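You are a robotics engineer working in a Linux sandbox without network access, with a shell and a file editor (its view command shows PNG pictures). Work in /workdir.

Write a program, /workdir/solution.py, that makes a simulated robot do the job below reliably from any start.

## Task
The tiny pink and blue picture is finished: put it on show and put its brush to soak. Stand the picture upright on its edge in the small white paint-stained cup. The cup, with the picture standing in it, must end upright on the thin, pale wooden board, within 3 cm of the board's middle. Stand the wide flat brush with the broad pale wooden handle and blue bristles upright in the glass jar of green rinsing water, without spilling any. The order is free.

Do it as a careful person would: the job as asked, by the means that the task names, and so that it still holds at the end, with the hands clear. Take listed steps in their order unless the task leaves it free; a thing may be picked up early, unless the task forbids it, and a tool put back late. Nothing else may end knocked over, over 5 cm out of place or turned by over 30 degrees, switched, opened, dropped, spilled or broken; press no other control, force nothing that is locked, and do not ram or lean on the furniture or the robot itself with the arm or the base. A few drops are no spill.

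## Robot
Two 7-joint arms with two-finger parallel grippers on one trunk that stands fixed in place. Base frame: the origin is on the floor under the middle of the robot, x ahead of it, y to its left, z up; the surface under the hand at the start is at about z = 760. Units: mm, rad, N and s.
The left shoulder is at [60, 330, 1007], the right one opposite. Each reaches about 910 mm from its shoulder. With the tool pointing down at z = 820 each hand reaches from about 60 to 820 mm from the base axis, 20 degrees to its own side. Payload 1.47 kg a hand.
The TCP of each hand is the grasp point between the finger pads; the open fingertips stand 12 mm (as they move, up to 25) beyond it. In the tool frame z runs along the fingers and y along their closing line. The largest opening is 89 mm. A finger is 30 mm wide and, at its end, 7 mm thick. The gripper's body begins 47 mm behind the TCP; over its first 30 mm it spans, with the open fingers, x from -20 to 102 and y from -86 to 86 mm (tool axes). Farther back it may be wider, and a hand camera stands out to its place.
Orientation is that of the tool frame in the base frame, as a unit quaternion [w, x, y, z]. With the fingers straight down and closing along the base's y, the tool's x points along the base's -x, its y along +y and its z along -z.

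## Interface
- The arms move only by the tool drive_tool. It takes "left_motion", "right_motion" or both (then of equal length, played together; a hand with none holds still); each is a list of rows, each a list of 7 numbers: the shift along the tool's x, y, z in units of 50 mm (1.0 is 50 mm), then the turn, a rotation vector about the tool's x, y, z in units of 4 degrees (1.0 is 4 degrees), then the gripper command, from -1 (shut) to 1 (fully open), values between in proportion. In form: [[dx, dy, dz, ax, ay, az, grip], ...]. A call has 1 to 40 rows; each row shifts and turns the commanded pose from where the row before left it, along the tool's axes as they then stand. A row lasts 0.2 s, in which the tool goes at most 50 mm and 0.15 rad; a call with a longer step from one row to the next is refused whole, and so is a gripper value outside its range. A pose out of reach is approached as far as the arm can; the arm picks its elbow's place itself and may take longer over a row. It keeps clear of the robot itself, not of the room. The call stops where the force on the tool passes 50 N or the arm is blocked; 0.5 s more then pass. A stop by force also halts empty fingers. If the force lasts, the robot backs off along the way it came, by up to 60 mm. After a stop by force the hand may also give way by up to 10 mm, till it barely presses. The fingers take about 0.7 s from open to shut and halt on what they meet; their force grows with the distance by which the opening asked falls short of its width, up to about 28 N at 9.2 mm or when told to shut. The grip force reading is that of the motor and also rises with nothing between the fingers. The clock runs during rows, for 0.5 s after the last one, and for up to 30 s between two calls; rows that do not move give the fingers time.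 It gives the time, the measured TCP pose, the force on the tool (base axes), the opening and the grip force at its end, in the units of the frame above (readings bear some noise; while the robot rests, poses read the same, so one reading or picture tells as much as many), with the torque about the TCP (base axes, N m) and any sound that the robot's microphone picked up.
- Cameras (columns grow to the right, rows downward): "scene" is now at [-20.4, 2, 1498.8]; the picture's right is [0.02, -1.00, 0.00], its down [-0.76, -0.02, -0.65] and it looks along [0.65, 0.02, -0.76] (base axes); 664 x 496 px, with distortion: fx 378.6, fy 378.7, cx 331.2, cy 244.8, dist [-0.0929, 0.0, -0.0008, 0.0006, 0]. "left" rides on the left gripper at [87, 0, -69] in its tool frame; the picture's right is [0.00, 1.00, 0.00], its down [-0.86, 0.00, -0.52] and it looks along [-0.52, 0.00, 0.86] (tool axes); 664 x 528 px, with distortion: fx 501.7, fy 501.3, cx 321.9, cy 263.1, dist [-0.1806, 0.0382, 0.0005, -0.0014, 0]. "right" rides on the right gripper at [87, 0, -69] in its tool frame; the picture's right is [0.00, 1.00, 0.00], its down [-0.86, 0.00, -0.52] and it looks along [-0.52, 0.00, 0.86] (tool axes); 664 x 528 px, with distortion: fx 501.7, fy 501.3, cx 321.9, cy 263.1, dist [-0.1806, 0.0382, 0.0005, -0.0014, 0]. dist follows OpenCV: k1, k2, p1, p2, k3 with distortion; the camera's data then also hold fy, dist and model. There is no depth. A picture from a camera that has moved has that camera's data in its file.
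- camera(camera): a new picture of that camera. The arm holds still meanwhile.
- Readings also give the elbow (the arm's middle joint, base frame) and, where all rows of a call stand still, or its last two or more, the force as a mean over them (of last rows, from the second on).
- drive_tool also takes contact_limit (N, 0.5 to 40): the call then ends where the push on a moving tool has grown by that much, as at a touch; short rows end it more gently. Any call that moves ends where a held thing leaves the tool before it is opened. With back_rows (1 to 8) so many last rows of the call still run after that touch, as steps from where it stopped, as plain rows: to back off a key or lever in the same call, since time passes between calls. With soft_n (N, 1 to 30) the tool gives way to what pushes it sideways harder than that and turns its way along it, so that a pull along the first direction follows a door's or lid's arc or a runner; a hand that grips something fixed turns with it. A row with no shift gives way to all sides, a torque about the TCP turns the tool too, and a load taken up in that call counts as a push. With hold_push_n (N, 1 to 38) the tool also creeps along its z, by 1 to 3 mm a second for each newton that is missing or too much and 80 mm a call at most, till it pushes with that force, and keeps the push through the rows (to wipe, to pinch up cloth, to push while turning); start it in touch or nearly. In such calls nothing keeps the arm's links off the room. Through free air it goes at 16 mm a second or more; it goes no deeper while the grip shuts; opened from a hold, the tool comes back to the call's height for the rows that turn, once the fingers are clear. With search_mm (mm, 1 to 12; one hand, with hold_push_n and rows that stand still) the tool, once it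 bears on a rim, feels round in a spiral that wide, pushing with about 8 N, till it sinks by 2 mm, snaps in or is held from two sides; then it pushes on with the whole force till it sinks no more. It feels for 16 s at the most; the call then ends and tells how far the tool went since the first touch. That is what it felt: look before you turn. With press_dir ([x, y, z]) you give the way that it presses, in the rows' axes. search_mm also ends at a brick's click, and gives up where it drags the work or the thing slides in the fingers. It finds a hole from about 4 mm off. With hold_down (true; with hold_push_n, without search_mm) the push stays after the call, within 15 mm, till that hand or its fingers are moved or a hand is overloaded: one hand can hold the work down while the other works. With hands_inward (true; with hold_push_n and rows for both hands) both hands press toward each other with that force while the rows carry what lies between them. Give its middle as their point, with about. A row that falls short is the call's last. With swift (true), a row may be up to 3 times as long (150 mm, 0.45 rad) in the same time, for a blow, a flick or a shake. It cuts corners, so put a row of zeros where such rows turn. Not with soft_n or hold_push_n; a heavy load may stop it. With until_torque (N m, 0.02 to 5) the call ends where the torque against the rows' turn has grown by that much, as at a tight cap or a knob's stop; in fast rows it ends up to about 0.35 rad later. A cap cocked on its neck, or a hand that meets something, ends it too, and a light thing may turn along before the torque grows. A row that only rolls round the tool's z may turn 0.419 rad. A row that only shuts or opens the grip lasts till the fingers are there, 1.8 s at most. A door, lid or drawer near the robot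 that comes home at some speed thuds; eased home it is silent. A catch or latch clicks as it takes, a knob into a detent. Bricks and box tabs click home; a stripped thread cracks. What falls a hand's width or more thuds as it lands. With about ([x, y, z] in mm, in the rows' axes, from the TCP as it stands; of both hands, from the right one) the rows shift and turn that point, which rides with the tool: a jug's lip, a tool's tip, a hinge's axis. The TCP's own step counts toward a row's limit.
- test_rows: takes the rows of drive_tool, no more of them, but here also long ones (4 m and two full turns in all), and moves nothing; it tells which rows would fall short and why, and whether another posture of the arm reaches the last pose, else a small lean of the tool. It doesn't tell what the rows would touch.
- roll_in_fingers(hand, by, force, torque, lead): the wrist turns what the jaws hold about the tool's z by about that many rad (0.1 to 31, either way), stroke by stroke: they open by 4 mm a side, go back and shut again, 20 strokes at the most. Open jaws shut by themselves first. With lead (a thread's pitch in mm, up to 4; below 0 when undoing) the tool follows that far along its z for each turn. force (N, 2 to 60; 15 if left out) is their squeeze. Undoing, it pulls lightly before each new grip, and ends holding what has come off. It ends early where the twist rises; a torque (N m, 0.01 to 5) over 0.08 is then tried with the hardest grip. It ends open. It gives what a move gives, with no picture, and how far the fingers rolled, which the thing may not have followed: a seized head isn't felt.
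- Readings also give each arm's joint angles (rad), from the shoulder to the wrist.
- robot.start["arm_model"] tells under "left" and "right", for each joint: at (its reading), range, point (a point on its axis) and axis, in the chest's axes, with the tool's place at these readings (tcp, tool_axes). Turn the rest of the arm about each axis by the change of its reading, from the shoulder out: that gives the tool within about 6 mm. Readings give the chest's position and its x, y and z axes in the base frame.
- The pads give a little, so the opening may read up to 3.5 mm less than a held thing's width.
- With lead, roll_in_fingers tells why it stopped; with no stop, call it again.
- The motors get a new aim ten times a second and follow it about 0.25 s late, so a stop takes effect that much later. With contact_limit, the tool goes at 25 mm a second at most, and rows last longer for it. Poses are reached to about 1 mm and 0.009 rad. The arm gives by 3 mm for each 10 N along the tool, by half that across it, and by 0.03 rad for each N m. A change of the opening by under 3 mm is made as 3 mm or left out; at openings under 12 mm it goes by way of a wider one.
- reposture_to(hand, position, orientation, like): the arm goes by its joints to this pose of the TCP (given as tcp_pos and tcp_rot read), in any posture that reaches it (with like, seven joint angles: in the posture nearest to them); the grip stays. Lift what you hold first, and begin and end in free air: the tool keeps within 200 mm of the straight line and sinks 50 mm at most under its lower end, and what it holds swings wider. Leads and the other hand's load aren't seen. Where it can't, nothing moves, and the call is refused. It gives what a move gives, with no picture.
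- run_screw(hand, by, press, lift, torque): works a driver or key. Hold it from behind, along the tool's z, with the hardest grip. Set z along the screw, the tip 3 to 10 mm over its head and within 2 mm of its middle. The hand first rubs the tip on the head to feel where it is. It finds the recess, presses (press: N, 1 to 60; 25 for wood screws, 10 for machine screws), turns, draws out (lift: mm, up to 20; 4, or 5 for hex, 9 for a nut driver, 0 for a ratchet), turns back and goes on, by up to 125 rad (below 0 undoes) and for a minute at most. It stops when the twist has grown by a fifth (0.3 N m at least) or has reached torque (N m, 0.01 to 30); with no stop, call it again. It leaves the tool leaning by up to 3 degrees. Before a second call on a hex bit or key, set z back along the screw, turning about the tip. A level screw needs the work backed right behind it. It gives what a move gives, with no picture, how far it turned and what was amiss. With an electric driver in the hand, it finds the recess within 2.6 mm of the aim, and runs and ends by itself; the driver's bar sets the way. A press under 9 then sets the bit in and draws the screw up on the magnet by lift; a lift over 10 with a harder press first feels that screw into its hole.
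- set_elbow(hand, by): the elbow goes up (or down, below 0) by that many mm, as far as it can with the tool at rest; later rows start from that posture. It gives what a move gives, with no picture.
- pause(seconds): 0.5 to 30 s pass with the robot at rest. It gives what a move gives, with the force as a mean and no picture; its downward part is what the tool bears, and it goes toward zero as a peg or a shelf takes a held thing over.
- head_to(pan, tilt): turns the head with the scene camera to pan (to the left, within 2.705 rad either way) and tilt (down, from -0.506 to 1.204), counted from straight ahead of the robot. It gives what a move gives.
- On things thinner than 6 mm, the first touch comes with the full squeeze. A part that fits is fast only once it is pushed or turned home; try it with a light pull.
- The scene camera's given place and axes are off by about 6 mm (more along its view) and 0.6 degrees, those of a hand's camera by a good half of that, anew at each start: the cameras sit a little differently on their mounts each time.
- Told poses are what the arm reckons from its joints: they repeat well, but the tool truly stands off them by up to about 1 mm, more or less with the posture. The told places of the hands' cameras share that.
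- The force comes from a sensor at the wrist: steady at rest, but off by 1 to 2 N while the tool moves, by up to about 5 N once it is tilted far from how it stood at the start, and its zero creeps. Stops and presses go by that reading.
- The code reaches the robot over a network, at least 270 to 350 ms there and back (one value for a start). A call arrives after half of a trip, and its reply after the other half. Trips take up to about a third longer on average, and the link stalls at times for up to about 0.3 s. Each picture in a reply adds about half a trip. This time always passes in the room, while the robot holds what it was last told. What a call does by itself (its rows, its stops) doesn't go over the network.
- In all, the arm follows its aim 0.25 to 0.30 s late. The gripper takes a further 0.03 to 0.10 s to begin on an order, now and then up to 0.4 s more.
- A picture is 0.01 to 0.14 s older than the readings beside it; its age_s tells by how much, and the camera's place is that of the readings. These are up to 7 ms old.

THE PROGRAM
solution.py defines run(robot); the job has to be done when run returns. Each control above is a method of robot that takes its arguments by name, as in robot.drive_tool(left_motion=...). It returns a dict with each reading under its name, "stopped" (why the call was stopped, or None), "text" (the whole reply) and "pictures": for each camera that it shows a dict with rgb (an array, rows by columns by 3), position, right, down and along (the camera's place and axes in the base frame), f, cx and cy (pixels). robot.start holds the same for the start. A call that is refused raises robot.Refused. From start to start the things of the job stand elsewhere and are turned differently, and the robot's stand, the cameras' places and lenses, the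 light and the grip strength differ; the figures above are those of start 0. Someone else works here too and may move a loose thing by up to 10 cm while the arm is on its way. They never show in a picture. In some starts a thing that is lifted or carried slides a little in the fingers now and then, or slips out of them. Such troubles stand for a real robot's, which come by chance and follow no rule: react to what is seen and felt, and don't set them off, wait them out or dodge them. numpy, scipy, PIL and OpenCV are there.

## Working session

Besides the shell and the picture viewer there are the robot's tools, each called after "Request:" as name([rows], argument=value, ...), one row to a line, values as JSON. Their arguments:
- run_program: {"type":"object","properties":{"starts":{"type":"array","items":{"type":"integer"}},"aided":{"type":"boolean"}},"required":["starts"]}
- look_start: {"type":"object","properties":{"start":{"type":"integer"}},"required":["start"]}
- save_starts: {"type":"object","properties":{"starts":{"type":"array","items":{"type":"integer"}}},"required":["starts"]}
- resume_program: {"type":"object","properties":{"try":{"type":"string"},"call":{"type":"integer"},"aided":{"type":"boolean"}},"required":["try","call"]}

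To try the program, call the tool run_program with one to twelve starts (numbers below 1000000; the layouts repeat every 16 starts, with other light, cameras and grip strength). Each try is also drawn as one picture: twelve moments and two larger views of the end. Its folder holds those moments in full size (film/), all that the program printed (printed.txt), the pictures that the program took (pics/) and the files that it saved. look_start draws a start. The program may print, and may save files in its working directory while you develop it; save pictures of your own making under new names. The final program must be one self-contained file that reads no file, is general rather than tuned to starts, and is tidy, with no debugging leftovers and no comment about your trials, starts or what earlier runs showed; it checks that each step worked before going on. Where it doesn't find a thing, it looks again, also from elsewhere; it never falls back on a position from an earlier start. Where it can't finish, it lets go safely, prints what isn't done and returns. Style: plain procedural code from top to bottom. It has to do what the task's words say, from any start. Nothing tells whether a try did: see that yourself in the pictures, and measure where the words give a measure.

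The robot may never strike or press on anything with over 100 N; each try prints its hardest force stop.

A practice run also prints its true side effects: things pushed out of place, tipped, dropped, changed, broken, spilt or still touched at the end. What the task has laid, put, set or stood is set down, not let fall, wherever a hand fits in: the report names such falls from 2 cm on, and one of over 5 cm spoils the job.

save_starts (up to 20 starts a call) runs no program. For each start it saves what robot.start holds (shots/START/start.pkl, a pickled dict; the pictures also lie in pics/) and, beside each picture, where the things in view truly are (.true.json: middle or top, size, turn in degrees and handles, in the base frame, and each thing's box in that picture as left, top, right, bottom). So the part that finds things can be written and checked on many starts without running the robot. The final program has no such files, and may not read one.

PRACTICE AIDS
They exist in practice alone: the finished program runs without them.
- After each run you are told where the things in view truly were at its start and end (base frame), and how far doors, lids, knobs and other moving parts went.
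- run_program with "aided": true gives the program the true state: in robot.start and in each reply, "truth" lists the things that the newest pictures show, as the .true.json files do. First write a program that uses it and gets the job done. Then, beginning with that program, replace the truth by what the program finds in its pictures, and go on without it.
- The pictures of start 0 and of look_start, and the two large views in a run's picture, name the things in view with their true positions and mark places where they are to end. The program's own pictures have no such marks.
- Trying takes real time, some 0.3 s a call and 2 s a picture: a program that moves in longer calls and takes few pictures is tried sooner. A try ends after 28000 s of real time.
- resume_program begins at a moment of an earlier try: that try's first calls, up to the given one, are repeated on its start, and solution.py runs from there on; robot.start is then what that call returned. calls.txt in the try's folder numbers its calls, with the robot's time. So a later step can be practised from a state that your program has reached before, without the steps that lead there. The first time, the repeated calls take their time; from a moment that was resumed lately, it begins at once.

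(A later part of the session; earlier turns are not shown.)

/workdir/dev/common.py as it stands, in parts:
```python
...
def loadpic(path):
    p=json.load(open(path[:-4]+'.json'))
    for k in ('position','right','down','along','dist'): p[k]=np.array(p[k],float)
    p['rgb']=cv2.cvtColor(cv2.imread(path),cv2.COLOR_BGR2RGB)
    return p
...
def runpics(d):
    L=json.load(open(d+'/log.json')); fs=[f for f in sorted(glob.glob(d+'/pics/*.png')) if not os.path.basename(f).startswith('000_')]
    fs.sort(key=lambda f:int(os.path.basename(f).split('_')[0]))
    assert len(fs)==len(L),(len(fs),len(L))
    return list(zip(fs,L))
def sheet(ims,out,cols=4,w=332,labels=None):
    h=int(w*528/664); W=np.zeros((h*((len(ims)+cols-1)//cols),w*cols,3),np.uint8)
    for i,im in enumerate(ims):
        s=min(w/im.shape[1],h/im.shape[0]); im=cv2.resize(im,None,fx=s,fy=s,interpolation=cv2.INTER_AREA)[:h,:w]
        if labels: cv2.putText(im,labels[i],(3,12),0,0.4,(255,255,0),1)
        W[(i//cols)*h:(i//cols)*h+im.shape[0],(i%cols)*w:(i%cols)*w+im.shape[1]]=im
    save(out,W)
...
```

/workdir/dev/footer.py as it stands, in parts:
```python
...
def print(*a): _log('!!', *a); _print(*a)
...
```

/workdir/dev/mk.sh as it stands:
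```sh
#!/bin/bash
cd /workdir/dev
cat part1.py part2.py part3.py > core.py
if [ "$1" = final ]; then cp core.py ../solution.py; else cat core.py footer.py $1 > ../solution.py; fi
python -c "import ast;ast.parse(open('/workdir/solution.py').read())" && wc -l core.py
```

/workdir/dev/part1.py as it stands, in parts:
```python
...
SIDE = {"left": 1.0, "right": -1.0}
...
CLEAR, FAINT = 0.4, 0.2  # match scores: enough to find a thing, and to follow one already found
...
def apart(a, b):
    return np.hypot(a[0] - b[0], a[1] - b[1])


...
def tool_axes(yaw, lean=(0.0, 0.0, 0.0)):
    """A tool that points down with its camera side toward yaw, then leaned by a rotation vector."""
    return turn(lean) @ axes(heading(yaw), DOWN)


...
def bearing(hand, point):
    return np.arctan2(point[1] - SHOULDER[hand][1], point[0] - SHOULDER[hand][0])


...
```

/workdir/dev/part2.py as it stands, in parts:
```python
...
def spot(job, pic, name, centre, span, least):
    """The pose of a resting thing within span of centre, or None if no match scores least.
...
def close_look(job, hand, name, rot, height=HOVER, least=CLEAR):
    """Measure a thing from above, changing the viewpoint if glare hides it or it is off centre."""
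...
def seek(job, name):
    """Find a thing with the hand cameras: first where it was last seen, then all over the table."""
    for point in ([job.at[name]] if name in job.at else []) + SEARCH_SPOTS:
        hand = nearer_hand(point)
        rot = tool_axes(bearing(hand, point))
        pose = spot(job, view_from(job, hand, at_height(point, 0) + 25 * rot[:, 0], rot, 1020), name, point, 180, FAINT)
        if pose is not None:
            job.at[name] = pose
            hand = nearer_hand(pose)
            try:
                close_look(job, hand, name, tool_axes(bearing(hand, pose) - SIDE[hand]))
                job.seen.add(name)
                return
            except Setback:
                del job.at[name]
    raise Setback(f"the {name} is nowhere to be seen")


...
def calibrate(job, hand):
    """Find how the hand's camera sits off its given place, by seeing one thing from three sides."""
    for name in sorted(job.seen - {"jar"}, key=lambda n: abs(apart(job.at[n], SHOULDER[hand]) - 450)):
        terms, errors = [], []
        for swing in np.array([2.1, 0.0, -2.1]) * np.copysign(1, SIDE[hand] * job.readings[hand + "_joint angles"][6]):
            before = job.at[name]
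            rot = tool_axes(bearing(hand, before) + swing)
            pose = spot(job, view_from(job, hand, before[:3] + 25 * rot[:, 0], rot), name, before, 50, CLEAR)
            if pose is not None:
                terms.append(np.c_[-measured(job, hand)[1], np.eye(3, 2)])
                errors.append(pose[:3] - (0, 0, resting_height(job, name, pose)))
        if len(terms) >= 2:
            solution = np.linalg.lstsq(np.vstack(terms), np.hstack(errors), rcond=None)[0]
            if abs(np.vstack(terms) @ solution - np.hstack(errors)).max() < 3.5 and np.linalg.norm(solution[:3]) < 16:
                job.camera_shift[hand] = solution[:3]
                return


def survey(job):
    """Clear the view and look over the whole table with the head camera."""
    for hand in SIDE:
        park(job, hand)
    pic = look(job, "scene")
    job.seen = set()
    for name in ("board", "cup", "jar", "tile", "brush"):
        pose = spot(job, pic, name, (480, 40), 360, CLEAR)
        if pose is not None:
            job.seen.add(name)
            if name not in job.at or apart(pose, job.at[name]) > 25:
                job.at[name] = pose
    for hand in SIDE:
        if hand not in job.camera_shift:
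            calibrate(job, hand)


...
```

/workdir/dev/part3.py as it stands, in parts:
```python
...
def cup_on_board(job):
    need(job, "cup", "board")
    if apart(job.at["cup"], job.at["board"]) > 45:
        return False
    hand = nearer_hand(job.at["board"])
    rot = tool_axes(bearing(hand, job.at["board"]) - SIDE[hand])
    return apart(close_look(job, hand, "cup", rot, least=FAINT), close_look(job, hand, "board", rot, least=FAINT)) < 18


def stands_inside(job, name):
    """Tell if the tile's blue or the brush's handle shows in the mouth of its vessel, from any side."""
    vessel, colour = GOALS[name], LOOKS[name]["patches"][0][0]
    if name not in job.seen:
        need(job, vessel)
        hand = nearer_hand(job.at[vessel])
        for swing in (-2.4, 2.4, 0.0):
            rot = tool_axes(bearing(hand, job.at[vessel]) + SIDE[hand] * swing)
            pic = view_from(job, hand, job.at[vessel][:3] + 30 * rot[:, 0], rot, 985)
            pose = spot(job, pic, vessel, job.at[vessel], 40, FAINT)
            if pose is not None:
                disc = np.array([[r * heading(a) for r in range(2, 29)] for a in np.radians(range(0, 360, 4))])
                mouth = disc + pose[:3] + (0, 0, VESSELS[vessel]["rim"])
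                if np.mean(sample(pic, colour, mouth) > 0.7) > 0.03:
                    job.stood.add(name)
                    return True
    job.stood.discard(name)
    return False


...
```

```bash
cd /workdir; grep -v "^[0-9]* [0-9.]* .* F " runs/009_start7/log.txt | cut -c1-170 | grep -v "truth \(jar\|board\)" | head -190
```

```text
4   PIC 0 scene survey
      truth tile [358.0, 44.0, 762.0] tilt 0 yaw 64.0
      truth cup [639.0, -45.0, 790.0] tilt 0 yaw 97.0
      truth brush [489.0, -40.0, 763.0] tilt 0 yaw -53.0
      find board score 1.00 [340.5, 191.8, 763.1, 167] err [4.5, -2.2, -5.9]
      find cup score 0.79 [635.4, -46.5, 821.7, 0] err [-3.6, -1.5, 1.7]
      find jar score 0.84 [635.4, 62.7, 815.7, 0] err [-3.6, -3.3, -0.3]
      find tile score 0.98 [359.8, 41.2, 762.5, 11] err [1.8, -2.8, -1.5]
      find brush score 1.00 [487.5, -42.0, 765.4, 307] err [-1.5, -2.0, -0.6]
6   PIC 1 left survey/calibrate
      find tile score 0.61 [358.3, 42.9, 764.6, 11] err [0.3, -1.1, 0.6]
8   PIC 2 left survey/calibrate
      find tile score 0.80 [357.7, 46.7, 757.3, 11] err [-0.3, 2.7, -6.7]
10   PIC 3 left survey/calibrate
      find tile score 0.63 [356.5, 42.4, 759.8, 11] err [-1.5, -1.6, -4.2]
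12   PIC 4 left survey/calibrate
      find brush score 0.85 [486.8, -39.7, 763.9, 307] err [-2.2, 0.3, -2.1]
14   PIC 5 left survey/calibrate
      find brush score 1.00 [489.6, -39.7, 767.1, 307] err [0.6, 0.3, 1.1]
16   PIC 6 left survey/calibrate
      find brush score 1.00 [488.8, -41.4, 765.0, 307] err [-0.2, -1.4, -1.0]
      calibrate ('left',) {'left': array([-0.23002674,  1.39420895, -0.65600634])}
19   PIC 7 right survey/calibrate
      find tile score 0.65 [354.6, 45.2, 762.4, 11] err [-3.4, 1.2, -1.6]
21   PIC 8 right survey/calibrate
      find tile score 0.60 [359.8, 44.1, 754.4, 12] err [1.8, 0.1, -9.6]
23   PIC 9 right survey/calibrate
      find tile score 0.81 [359.3, 42.3, 756.6, 11] err [1.3, -1.7, -7.4]
25   PIC 10 right survey/calibrate
      find brush score 1.00 [489.2, -44.1, 764.2, 307] err [0.2, -4.1, -1.8]
27   PIC 11 right survey/calibrate
      find brush score 0.84 [492.6, -38.2, 763.1, 307] err [3.6, 1.8, -2.9]
29   PIC 12 right survey/calibrate
      find brush score 1.00 [486.1, -37.6, 761.9, 307] err [-2.9, 2.4, -4.1]
      calibrate ('right',) {'left': array([-0.23002674,  1.39420895, -0.65600634]), 'right': array([-3.94052623, -0.52265031, -2.91953978])}
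      plan_cup () ('right', np.float64(2.0943951023931953), array([437.65587919,  10.38368054, 792.37947118]))
31   PIC 13 right move_cup/close_look
      find board score 1.00 [337.6, 194.0, 767.7, 167] err [1.6, -0.0, -1.3]
33   PIC 14 right move_cup/close_look
      find cup score 0.81 [637.9, -44.7, 822.2, 0] err [-1.1, 0.3, 2.2]
36   PIC 15 right move_cup/confirm
      find cup score 0.82 [638.4, -45.8, 820.6, 0] err [-0.6, -0.8, 0.6]
42   PIC 16 right move_cup/confirm
      truth cup [339.0, 194.0, 815.0] tilt 1 yaw 133.0
      find board score 0.25 [337.9, 193.1, 768.8, 167] err [1.9, -0.9, -0.2]
47   PIC 17 scene survey
      truth cup [339.0, 194.0, 799.0] tilt 0 yaw 132.0
      find board score 0.38 [339.7, 191.2, 766.6, 167] err [3.7, -2.8, -2.4]
      find cup score 0.56 [345.2, 192.9, 819.9, 0] err [6.2, -1.1, -9.1]
      find cup score 0.69 [340.2, 190.0, 828.5, 0] err [1.2, -4.0, -0.5]
      find jar score 0.84 [635.3, 62.9, 815.8, 0] err [-3.7, -3.1, -0.2]
      find tile score 0.98 [359.9, 41.2, 762.3, 12] err [1.9, -2.8, -1.7]
      find brush score 1.00 [487.8, -41.8, 765.3, 307] err [-1.2, -1.8, -0.7]
49   PIC 18 left cup_on_board/need/seek
      find board score 0.43 [334.9, 194.6, 768.2, 167] err [-1.1, 0.6, -0.8]
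51   PIC 19 left cup_on_board/need/seek/close_look
      find board score 0.46 [336.0, 195.3, 769.4, 167] err [0.0, 1.3, 0.4]
53   PIC 20 left cup_on_board/close_look
      find cup score 0.41 [338.6, 193.6, 829.6, 0] err [-0.4, -0.4, 0.6]
55   PIC 21 left cup_on_board/close_look
      find board score 0.49 [336.0, 195.4, 769.0, 166] err [0.0, 1.4, 0.0]
57   PIC 22 scene survey
      find board score 0.37 [339.7, 191.2, 766.0, 167] err [3.7, -2.8, -3.0]
      find cup score 0.66 [343.5, 192.4, 821.3, 0] err [4.5, -1.6, -7.7]
      find cup score 0.69 [338.6, 189.5, 829.8, 0] err [-0.4, -4.5, 0.8]
      find jar score 0.81 [635.5, 62.9, 815.6, 0] err [-3.5, -3.1, -0.4]
      find tile score 0.99 [359.6, 41.4, 762.4, 11] err [1.6, -2.6, -1.6]
      find brush score 1.00 [487.5, -41.9, 765.5, 307] err [-1.5, -1.9, -0.5]
      plan_flat ('tile',) ('right', -1, 1)
59   PIC 23 right pick_flat/close_look
      find tile score 0.68 [358.9, 44.0, 764.8, 11] err [0.9, 0.0, 0.8]
62   PIC 24 right pick_flat/confirm
      find tile score 0.55 [359.5, 43.2, 763.7, 13] err [1.5, -0.8, -0.3]
77   PIC 25 left lower_into/close_look
      truth tile [329.0, 172.0, 917.0] tilt 90 yaw 64.0
      find cup score 0.37 [338.8, 194.4, 829.1, 0] err [-0.2, 0.4, 0.1]
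80   PIC 26 left lower_into/confirm
      truth tile [340.0, 196.0, 880.0] tilt 90 yaw 64.0
      find cup score 0.37 [339.1, 195.2, 828.7, 0] err [0.1, 1.2, -0.3]
83   PIC 27 left lower_into/confirm
      truth tile [340.0, 197.0, 851.0] tilt 90 yaw 64.0
      find cup score 0.32 [338.5, 194.7, 829.5, 0] err [-0.5, 0.7, 0.5]
89   PIC 28 scene survey
      truth tile [340.0, 197.0, 808.0] tilt 90 yaw 64.0
      truth cup [340.0, 197.0, 799.0] tilt 0 yaw 133.0
      find board score 0.39 [339.6, 191.4, 766.4, 167] err [3.6, -2.6, -2.6]
      find cup score 0.27 [345.2, 195.0, 820.7, 0] err [5.2, -2.0, -8.3]
      find cup score 0.28 [339.8, 192.0, 829.6, 0] err [-0.2, -5.0, 0.6]
      find jar score 0.82 [635.5, 62.9, 815.7, 0] err [-3.5, -3.1, -0.3]
      find tile score 0.05 [379.8, -315.9, 763.7, 4] err [39.8, -512.9, 5.7]
      find brush score 1.00 [487.6, -41.9, 765.2, 307] err [-1.4, -1.9, -0.8]
91   PIC 29 left stands_inside/need/seek
      find cup score 0.70 [340.4, 196.3, 830.6, 0] err [0.4, -0.7, 1.6]
93   PIC 30 left stands_inside/need/seek/close_look
      find cup score 0.37 [339.7, 196.2, 830.2, 0] err [-0.3, -0.8, 1.2]
95   PIC 31 left stands_inside/need/seek/close_look
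      find cup score 0.39 [339.7, 196.2, 829.8, 0] err [-0.3, -0.8, 0.8]
97   PIC 32 left stands_inside/need/seek/close_look
      find cup score 0.37 [339.1, 196.8, 830.0, 0] err [-0.9, -0.2, 1.0]
99   PIC 33 left stands_inside/need/seek/close_look
      find cup score 0.46 [340.6, 196.4, 830.4, 0] err [0.6, -0.6, 1.4]
101   PIC 34 left stands_inside
      find cup score 0.85 [339.3, 196.5, 831.5, 0] err [-0.7, -0.5, 2.5]
      share blue 0.001
103   PIC 35 left stands_inside
      find cup score 0.75 [340.3, 197.6, 831.7, 0] err [0.3, 0.6, 2.7]
      share blue 0.01
105   PIC 36 left stands_inside
      find cup score 0.62 [340.3, 196.3, 830.4, 0] err [0.3, -0.7, 1.4]
      share blue 0.176
107   PIC 37 scene survey
      find board score 0.31 [339.8, 191.1, 767.0, 167] err [3.8, -2.9, -2.0]
      find cup score 0.35 [345.3, 195.1, 820.5, 0] err [5.3, -1.9, -8.5]
      find cup score 0.33 [340.2, 192.1, 829.2, 0] err [0.2, -4.9, 0.2]
      find jar score 0.79 [635.4, 62.7, 815.7, 0] err [-3.6, -3.3, -0.3]
      find tile score 0.05 [379.5, -316.1, 763.7, 5] err [39.5, -513.1, 5.7]
      find brush score 1.00 [487.6, -42.0, 765.5, 307] err [-1.4, -2.0, -0.5]
      plan_flat ('brush',) ('right', 1, 1)
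109   PIC 38 right pick_flat/close_look
      find brush score 1.00 [489.4, -40.3, 767.1, 307] err [0.4, -0.3, 1.1]
112   PIC 39 right pick_flat/confirm
      find brush score 1.00 [489.5, -39.7, 766.2, 307] err [0.5, 0.3, 0.2]
127   PIC 40 left lower_into/close_look
      truth brush [602.0, 54.0, 958.0] tilt 101 yaw -25.0
      find jar score 0.57 [637.6, 64.6, 816.2, 0] err [-1.4, -1.4, 0.2]
130   PIC 41 left lower_into/confirm
      truth brush [626.0, 73.0, 956.0] tilt 101 yaw -26.0
      find jar score 0.59 [638.3, 64.9, 815.3, 0] err [-0.7, -1.1, -0.7]
133   PIC 42 left lower_into/confirm
      truth brush [627.0, 73.0, 926.0] tilt 101 yaw -25.0
      find jar score 0.60 [637.8, 64.8, 815.6, 0] err [-1.2, -1.2, -0.4]
139   PIC 43 scene survey
      truth brush [618.0, 77.0, 838.0] tilt 103 yaw -25.0
      find board score 0.40 [339.9, 191.2, 766.1, 167] err [3.9, -2.8, -2.9]
      find cup score 0.39 [344.5, 194.7, 821.5, 0] err [4.5, -2.3, -7.5]
      find cup score 0.46 [339.9, 192.2, 829.4, 0] err [-0.1, -4.8, 0.4]
      find jar score 0.57 [638.0, 62.8, 816.0, 0] err [-1.0, -3.2, 0.0]
      find tile score 0.05 [379.9, -316.0, 763.7, 5] err [39.9, -513.0, 5.7]
      find brush score 0.03 [375.3, -319.4, 765.1, 318] err [-242.7, -396.4, -5.9]
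141   PIC 44 left stands_inside
      find jar score 0.55 [637.8, 65.3, 820.3, 0] err [-1.2, -0.7, 4.3]
      share wood 0.018
143   PIC 45 left stands_inside
      find jar score 0.55 [638.0, 66.6, 820.7, 0] err [-1.0, 0.6, 4.7]
      share wood 0.029
145   PIC 46 left stands_inside
      find jar score 0.49 [639.4, 64.7, 819.8, 0] err [0.4, -1.3, 3.8]
      share wood 0.395
147   PIC 47 scene survey
      find board score 0.40 [339.7, 191.4, 766.1, 167] err [3.7, -2.6, -2.9]
      find cup score 0.29 [344.9, 194.8, 820.9, 0] err [4.9, -2.2, -8.1]
      find cup score 0.29 [339.7, 191.9, 829.7, 0] err [-0.3, -5.1, 0.7]
      find jar score 0.57 [637.5, 63.1, 816.5, 0] err [-1.5, -2.9, 0.5]
      find tile score 0.04 [572.2, -114.5, 764.3, 90] err [232.2, -311.5, 6.3]
      find brush score 0.02 [373.0, -319.3, 765.8, 317] err [-245.0, -396.3, -5.2]
149   PIC 48 left cup_on_board/need/seek
      find cup score 0.72 [340.1, 196.6, 830.1, 0] err [0.1, -0.4, 1.1]
151   PIC 49 left cup_on_board/need/seek/close_look
      find cup score 0.37 [339.7, 196.1, 830.0, 0] err [-0.3, -0.9, 1.0]
153   PIC 50 left cup_on_board/need/seek/close_look
      find cup score 0.38 [339.8, 196.0, 830.0, 0] err [-0.2, -1.0, 1.0]
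155   PIC 51 left cup_on_board/need/seek/close_look
      find cup score 0.40 [339.2, 196.7, 830.0, 0] err [-0.8, -0.3, 1.0]
157   PIC 52 left cup_on_board/need/seek
      find board score 0.41 [335.3, 194.9, 768.6, 167] err [-0.7, 0.9, -0.4]
159   PIC 53 left cup_on_board/need/seek/close_look
      find board score 0.45 [336.1, 195.4, 769.0, 167] err [0.1, 1.4, -0.0]
161   PIC 54 left cup_on_board/close_look
      find cup score 0.38 [339.7, 196.0, 830.0, 0] err [-0.3, -1.0, 1.0]
163   PIC 55 left cup_on_board/close_look
      find board score 0.45 [335.9, 195.2, 768.9, 167] err [-0.1, 1.2, -0.1]
165   PIC 56 scene survey
      find board score 0.40 [339.9, 191.3, 766.3, 167] err [3.9, -2.7, -2.7]
      find cup score 0.31 [344.8, 194.7, 821.1, 0] err [4.8, -2.3, -7.9]
      find cup score 0.37 [339.7, 192.0, 829.6, 0] err [-0.3, -5.0, 0.6]
      find jar score 0.51 [637.4, 62.6, 816.3, 0] err [-1.6, -3.4, 0.3]
      find tile score 0.05 [379.5, -316.0, 763.7, 5] err [39.5, -513.0, 5.7]
      find brush score 0.02 [366.9, -317.5, 767.6, 314] err [-251.1, -394.5, -3.4]
167   PIC 57 left stands_inside/need/seek
      find cup score 0.67 [340.2, 196.6, 830.0, 0] err [0.2, -0.4, 1.0]
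169   PIC 58 left stands_inside/need/seek/close_look
      find cup score 0.38 [339.8, 196.2, 829.9, 0] err [-0.2, -0.8, 0.9]
171   PIC 59 left stands_inside/need/seek/close_look
      find cup score 0.37 [339.8, 196.1, 830.2, 0] err [-0.2, -0.9, 1.2]
173   PIC 60 left stands_inside/need/seek/close_look
      find cup score 0.40 [339.2, 197.0, 830.0, 0] err [-0.8, -0.0, 1.0]
175   PIC 61 left stands_inside/need/seek/close_look
      find cup score 0.47 [340.2, 196.3, 830.1, 0] err [0.2, -0.7, 1.1]
177   PIC 62 left stands_inside
      find cup score 0.80 [339.0, 196.6, 831.6, 0] err [-1.0, -0.4, 2.6]
```

View /workdir/runs/009_start7/film.png

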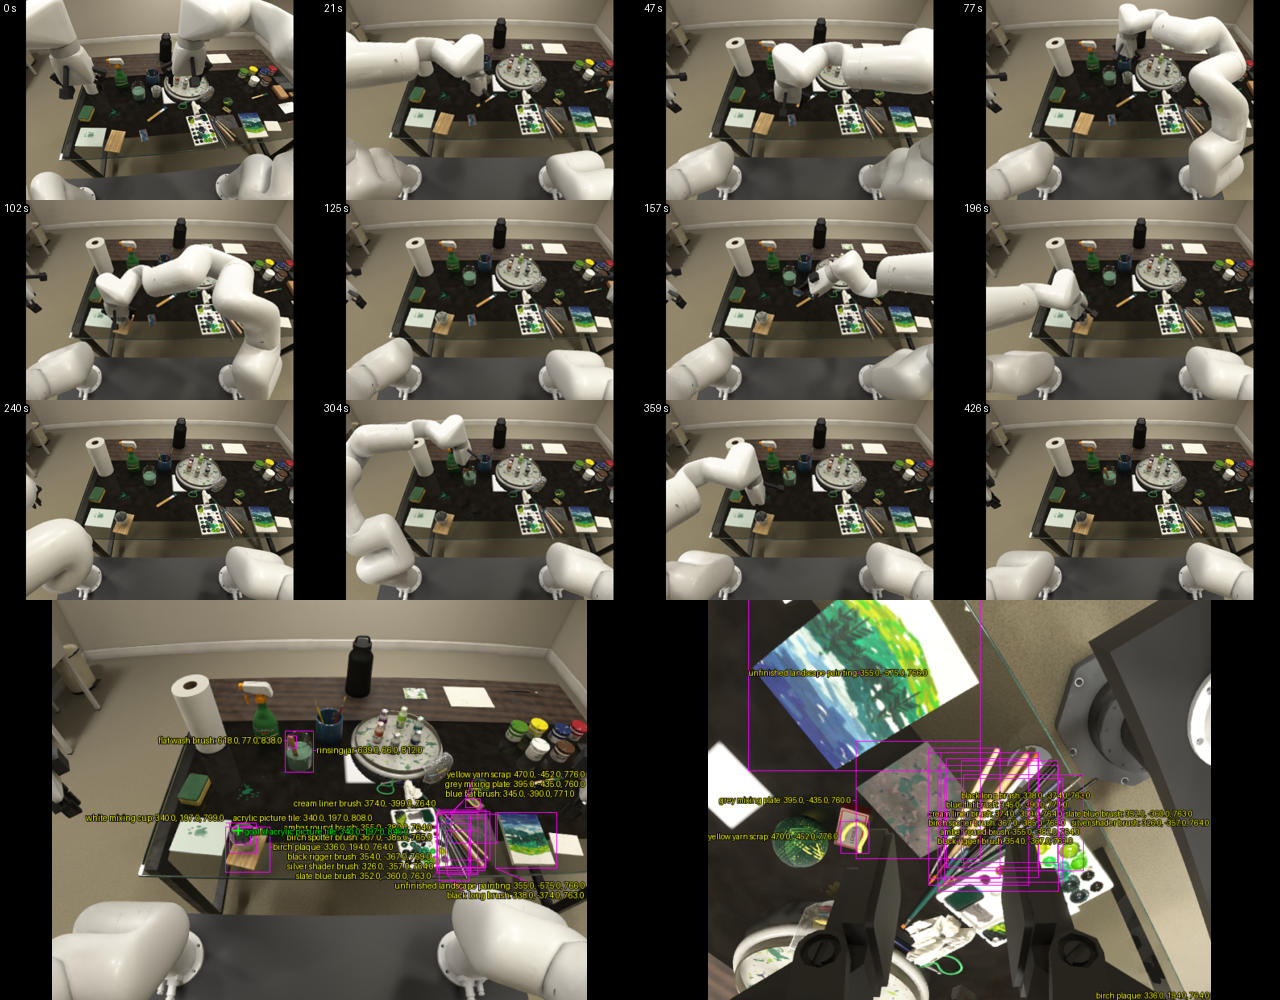

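```bash
cd /workdir/dev; cat > pv.py <<'E'
from common import *
import sys
d=sys.argv[1]; R=runpics('../runs/'+d if not d.startswith('/') else d)
idx=[int(a) for a in sys.argv[2].split(',')]
cols=int(sys.argv[3]) if len(sys.argv)>3 else 4
sheet([loadpic(R[i][0])['rgb'] for i in idx],'m1.png',cols=cols,w=min(664,1600//cols),labels=[f"{i} {R[i][1]['cam']} {R[i][1]['tag']}" for i in idx])
E
python pv.py 009_start7 16,20,25,27,30,34,35,36,44,45,46,21; grep -c . ../runs/009_start0/log.txt; grep "share\|!!\|confirm$" -A1 ../runs/009_start0/log.txt | grep "share\|!!\|find" | cut -c1-120
```

```text
261
      find cup score 0.67 [533.5, 78.0, 821.9, 0] err [0.5, -1.0, 1.9]
      find tile score 0.81 [385.4, 21.0, 765.2, 143] err [0.4, 0.0, 1.2]
      share blue 0.01
      share blue 0.007
      share blue 0.217
      find brush score 1.00 [508.4, -89.3, 766.6, 282] err [-0.6, -1.3, 0.6]
      share wood 0.041
      share blue 0.0
      share blue 0.113
      share wood 0.042
!! Done: the picture stands in the cup on the board, and the brush in the jar.
```

View /workdir/dev/m1.png

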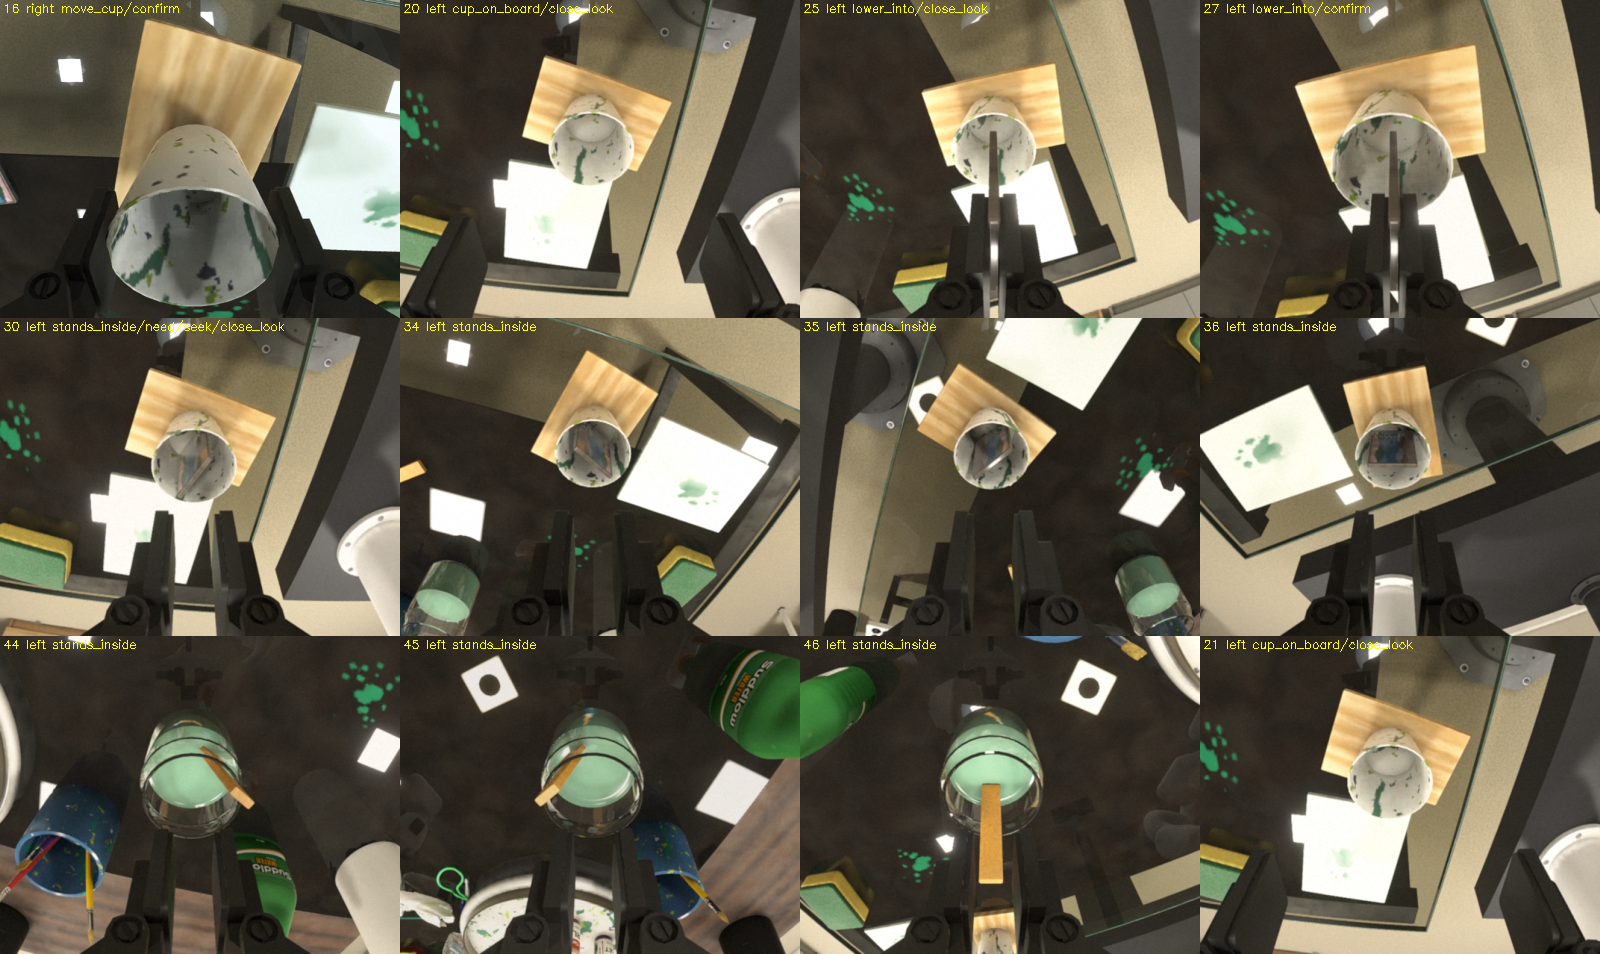

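```bash
cd /workdir/dev; python - <<'E'
s=open('part2.py').read()
s=s.replace('''sorted(job.seen - {"jar"}, key''','''sorted(job.seen & {"cup", "board", "brush"}, key''')
s=s.replace('''        pose = spot(job, pic, name, (480, 40), 360, CLEAR)
        if pose is not None:
            job.seen.add(name)
            if name not in job.at or apart(pose, job.at[name]) > 25:
                job.at[name] = pose
''','''        pose = spot(job, pic, name, (480, 40), 360, CLEAR)
        if pose is None and name in job.at:
            pose = spot(job, pic, name, job.at[name], 16, FAINT)
        if pose is not None:
            job.seen.add(name)
            if name not in job.at or apart(pose, job.at[name]) > 25:
                job.at[name] = pose
''')
s=s.replace('''                close_look(job, hand, name, tool_axes(bearing(hand, pose) - SIDE[hand]))
''','''                close_look(job, hand, name, tool_axes(bearing(hand, pose)))
''')
open('part2.py','w').write(s)
s=open('part3.py').read()
s=s.replace("for swing in (-2.4, 2.4, 0.0):","for swing in (0.0, 1.0, -1.0, -2.4):")
s=s.replace("rot = tool_axes(bearing(hand, job.at[\"board\"]) - SIDE[hand])","rot = tool_axes(bearing(hand, job.at[\"board\"]))")
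open('part3.py','w').write(s)
E
./mk.sh
cat > summ.py <<'E'
import sys,re,glob,collections,numpy as np
S=collections.defaultdict(list)
for d in sorted(sum([glob.glob('/workdir/runs/'+a+'*') for a in sys.argv[1:] if a[0]!='-'],[])):
    L=open(d+'/log.txt').read().split('\n'); tag='';ev=[];n=0;pic=0;sh=[]
    for l in L:
        m=re.match(r'(\d+)   PIC (\d+) (\w+) (.*)',l)
        if m: tag=('scene ' if m[3]=='scene' else '')+'/'.join(m[4].split('/')[-2:]); pic=m[2]; n=m[1]
        m=re.match(r' +find (\w+) score ([\d.]+) (None|\[.*?\])( err \[(.*)\])?',l)
        if m:
            e=np.array(eval('['+m[5]+']')) if m[5] else None
            true=e is not None and np.hypot(*e[:2])<20
            S[(tag,m[1],'true' if true else ('false' if e is not None else '?'))].append((float(m[2]),d.split('/')[-1]+':'+pic,np.hypot(*e[:2]) if true else 0))
        if l.startswith('!!') or 'Error' in l: ev.append(f'[{n}/p{pic}] '+l[3:75])
        m=re.match(r' +share (\w+) (.*)',l)
        if m: sh.append(m[1][0]+m[2])
    print(d.split('/')[-1],'|',' '.join(sh),'|','; '.join(ev).replace('Setback: ','').replace('Done: the picture stands in the cup on the board, and the brush in the j','DONE'))
if '-s' in sys.argv:
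  for k in sorted(S):
    v=sorted(S[k]); s=[x[0] for x in v]
    if k[2]=='false': print(k,len(v),'max',[(x[0],x[1]) for x in v[-2:]])
    else: print(k,len(v),'med %.2f'%np.median(s),'min',[(x[0],x[1]) for x in v[:2]],'maxerr %.1f'%max(x[2] for x in v))
E
python summ.py 009
```

```text
781 core.py
009_start0 | b0.01 b0.007 b0.217 w0.041 b0.0 b0.113 w0.042 | [143/p45] DONE
009_start7 | b0.001 b0.01 b0.176 w0.018 w0.029 w0.395 b0.0 b0.002 b0.176 w0.017 w0.038 | [187/p67] DONE
```

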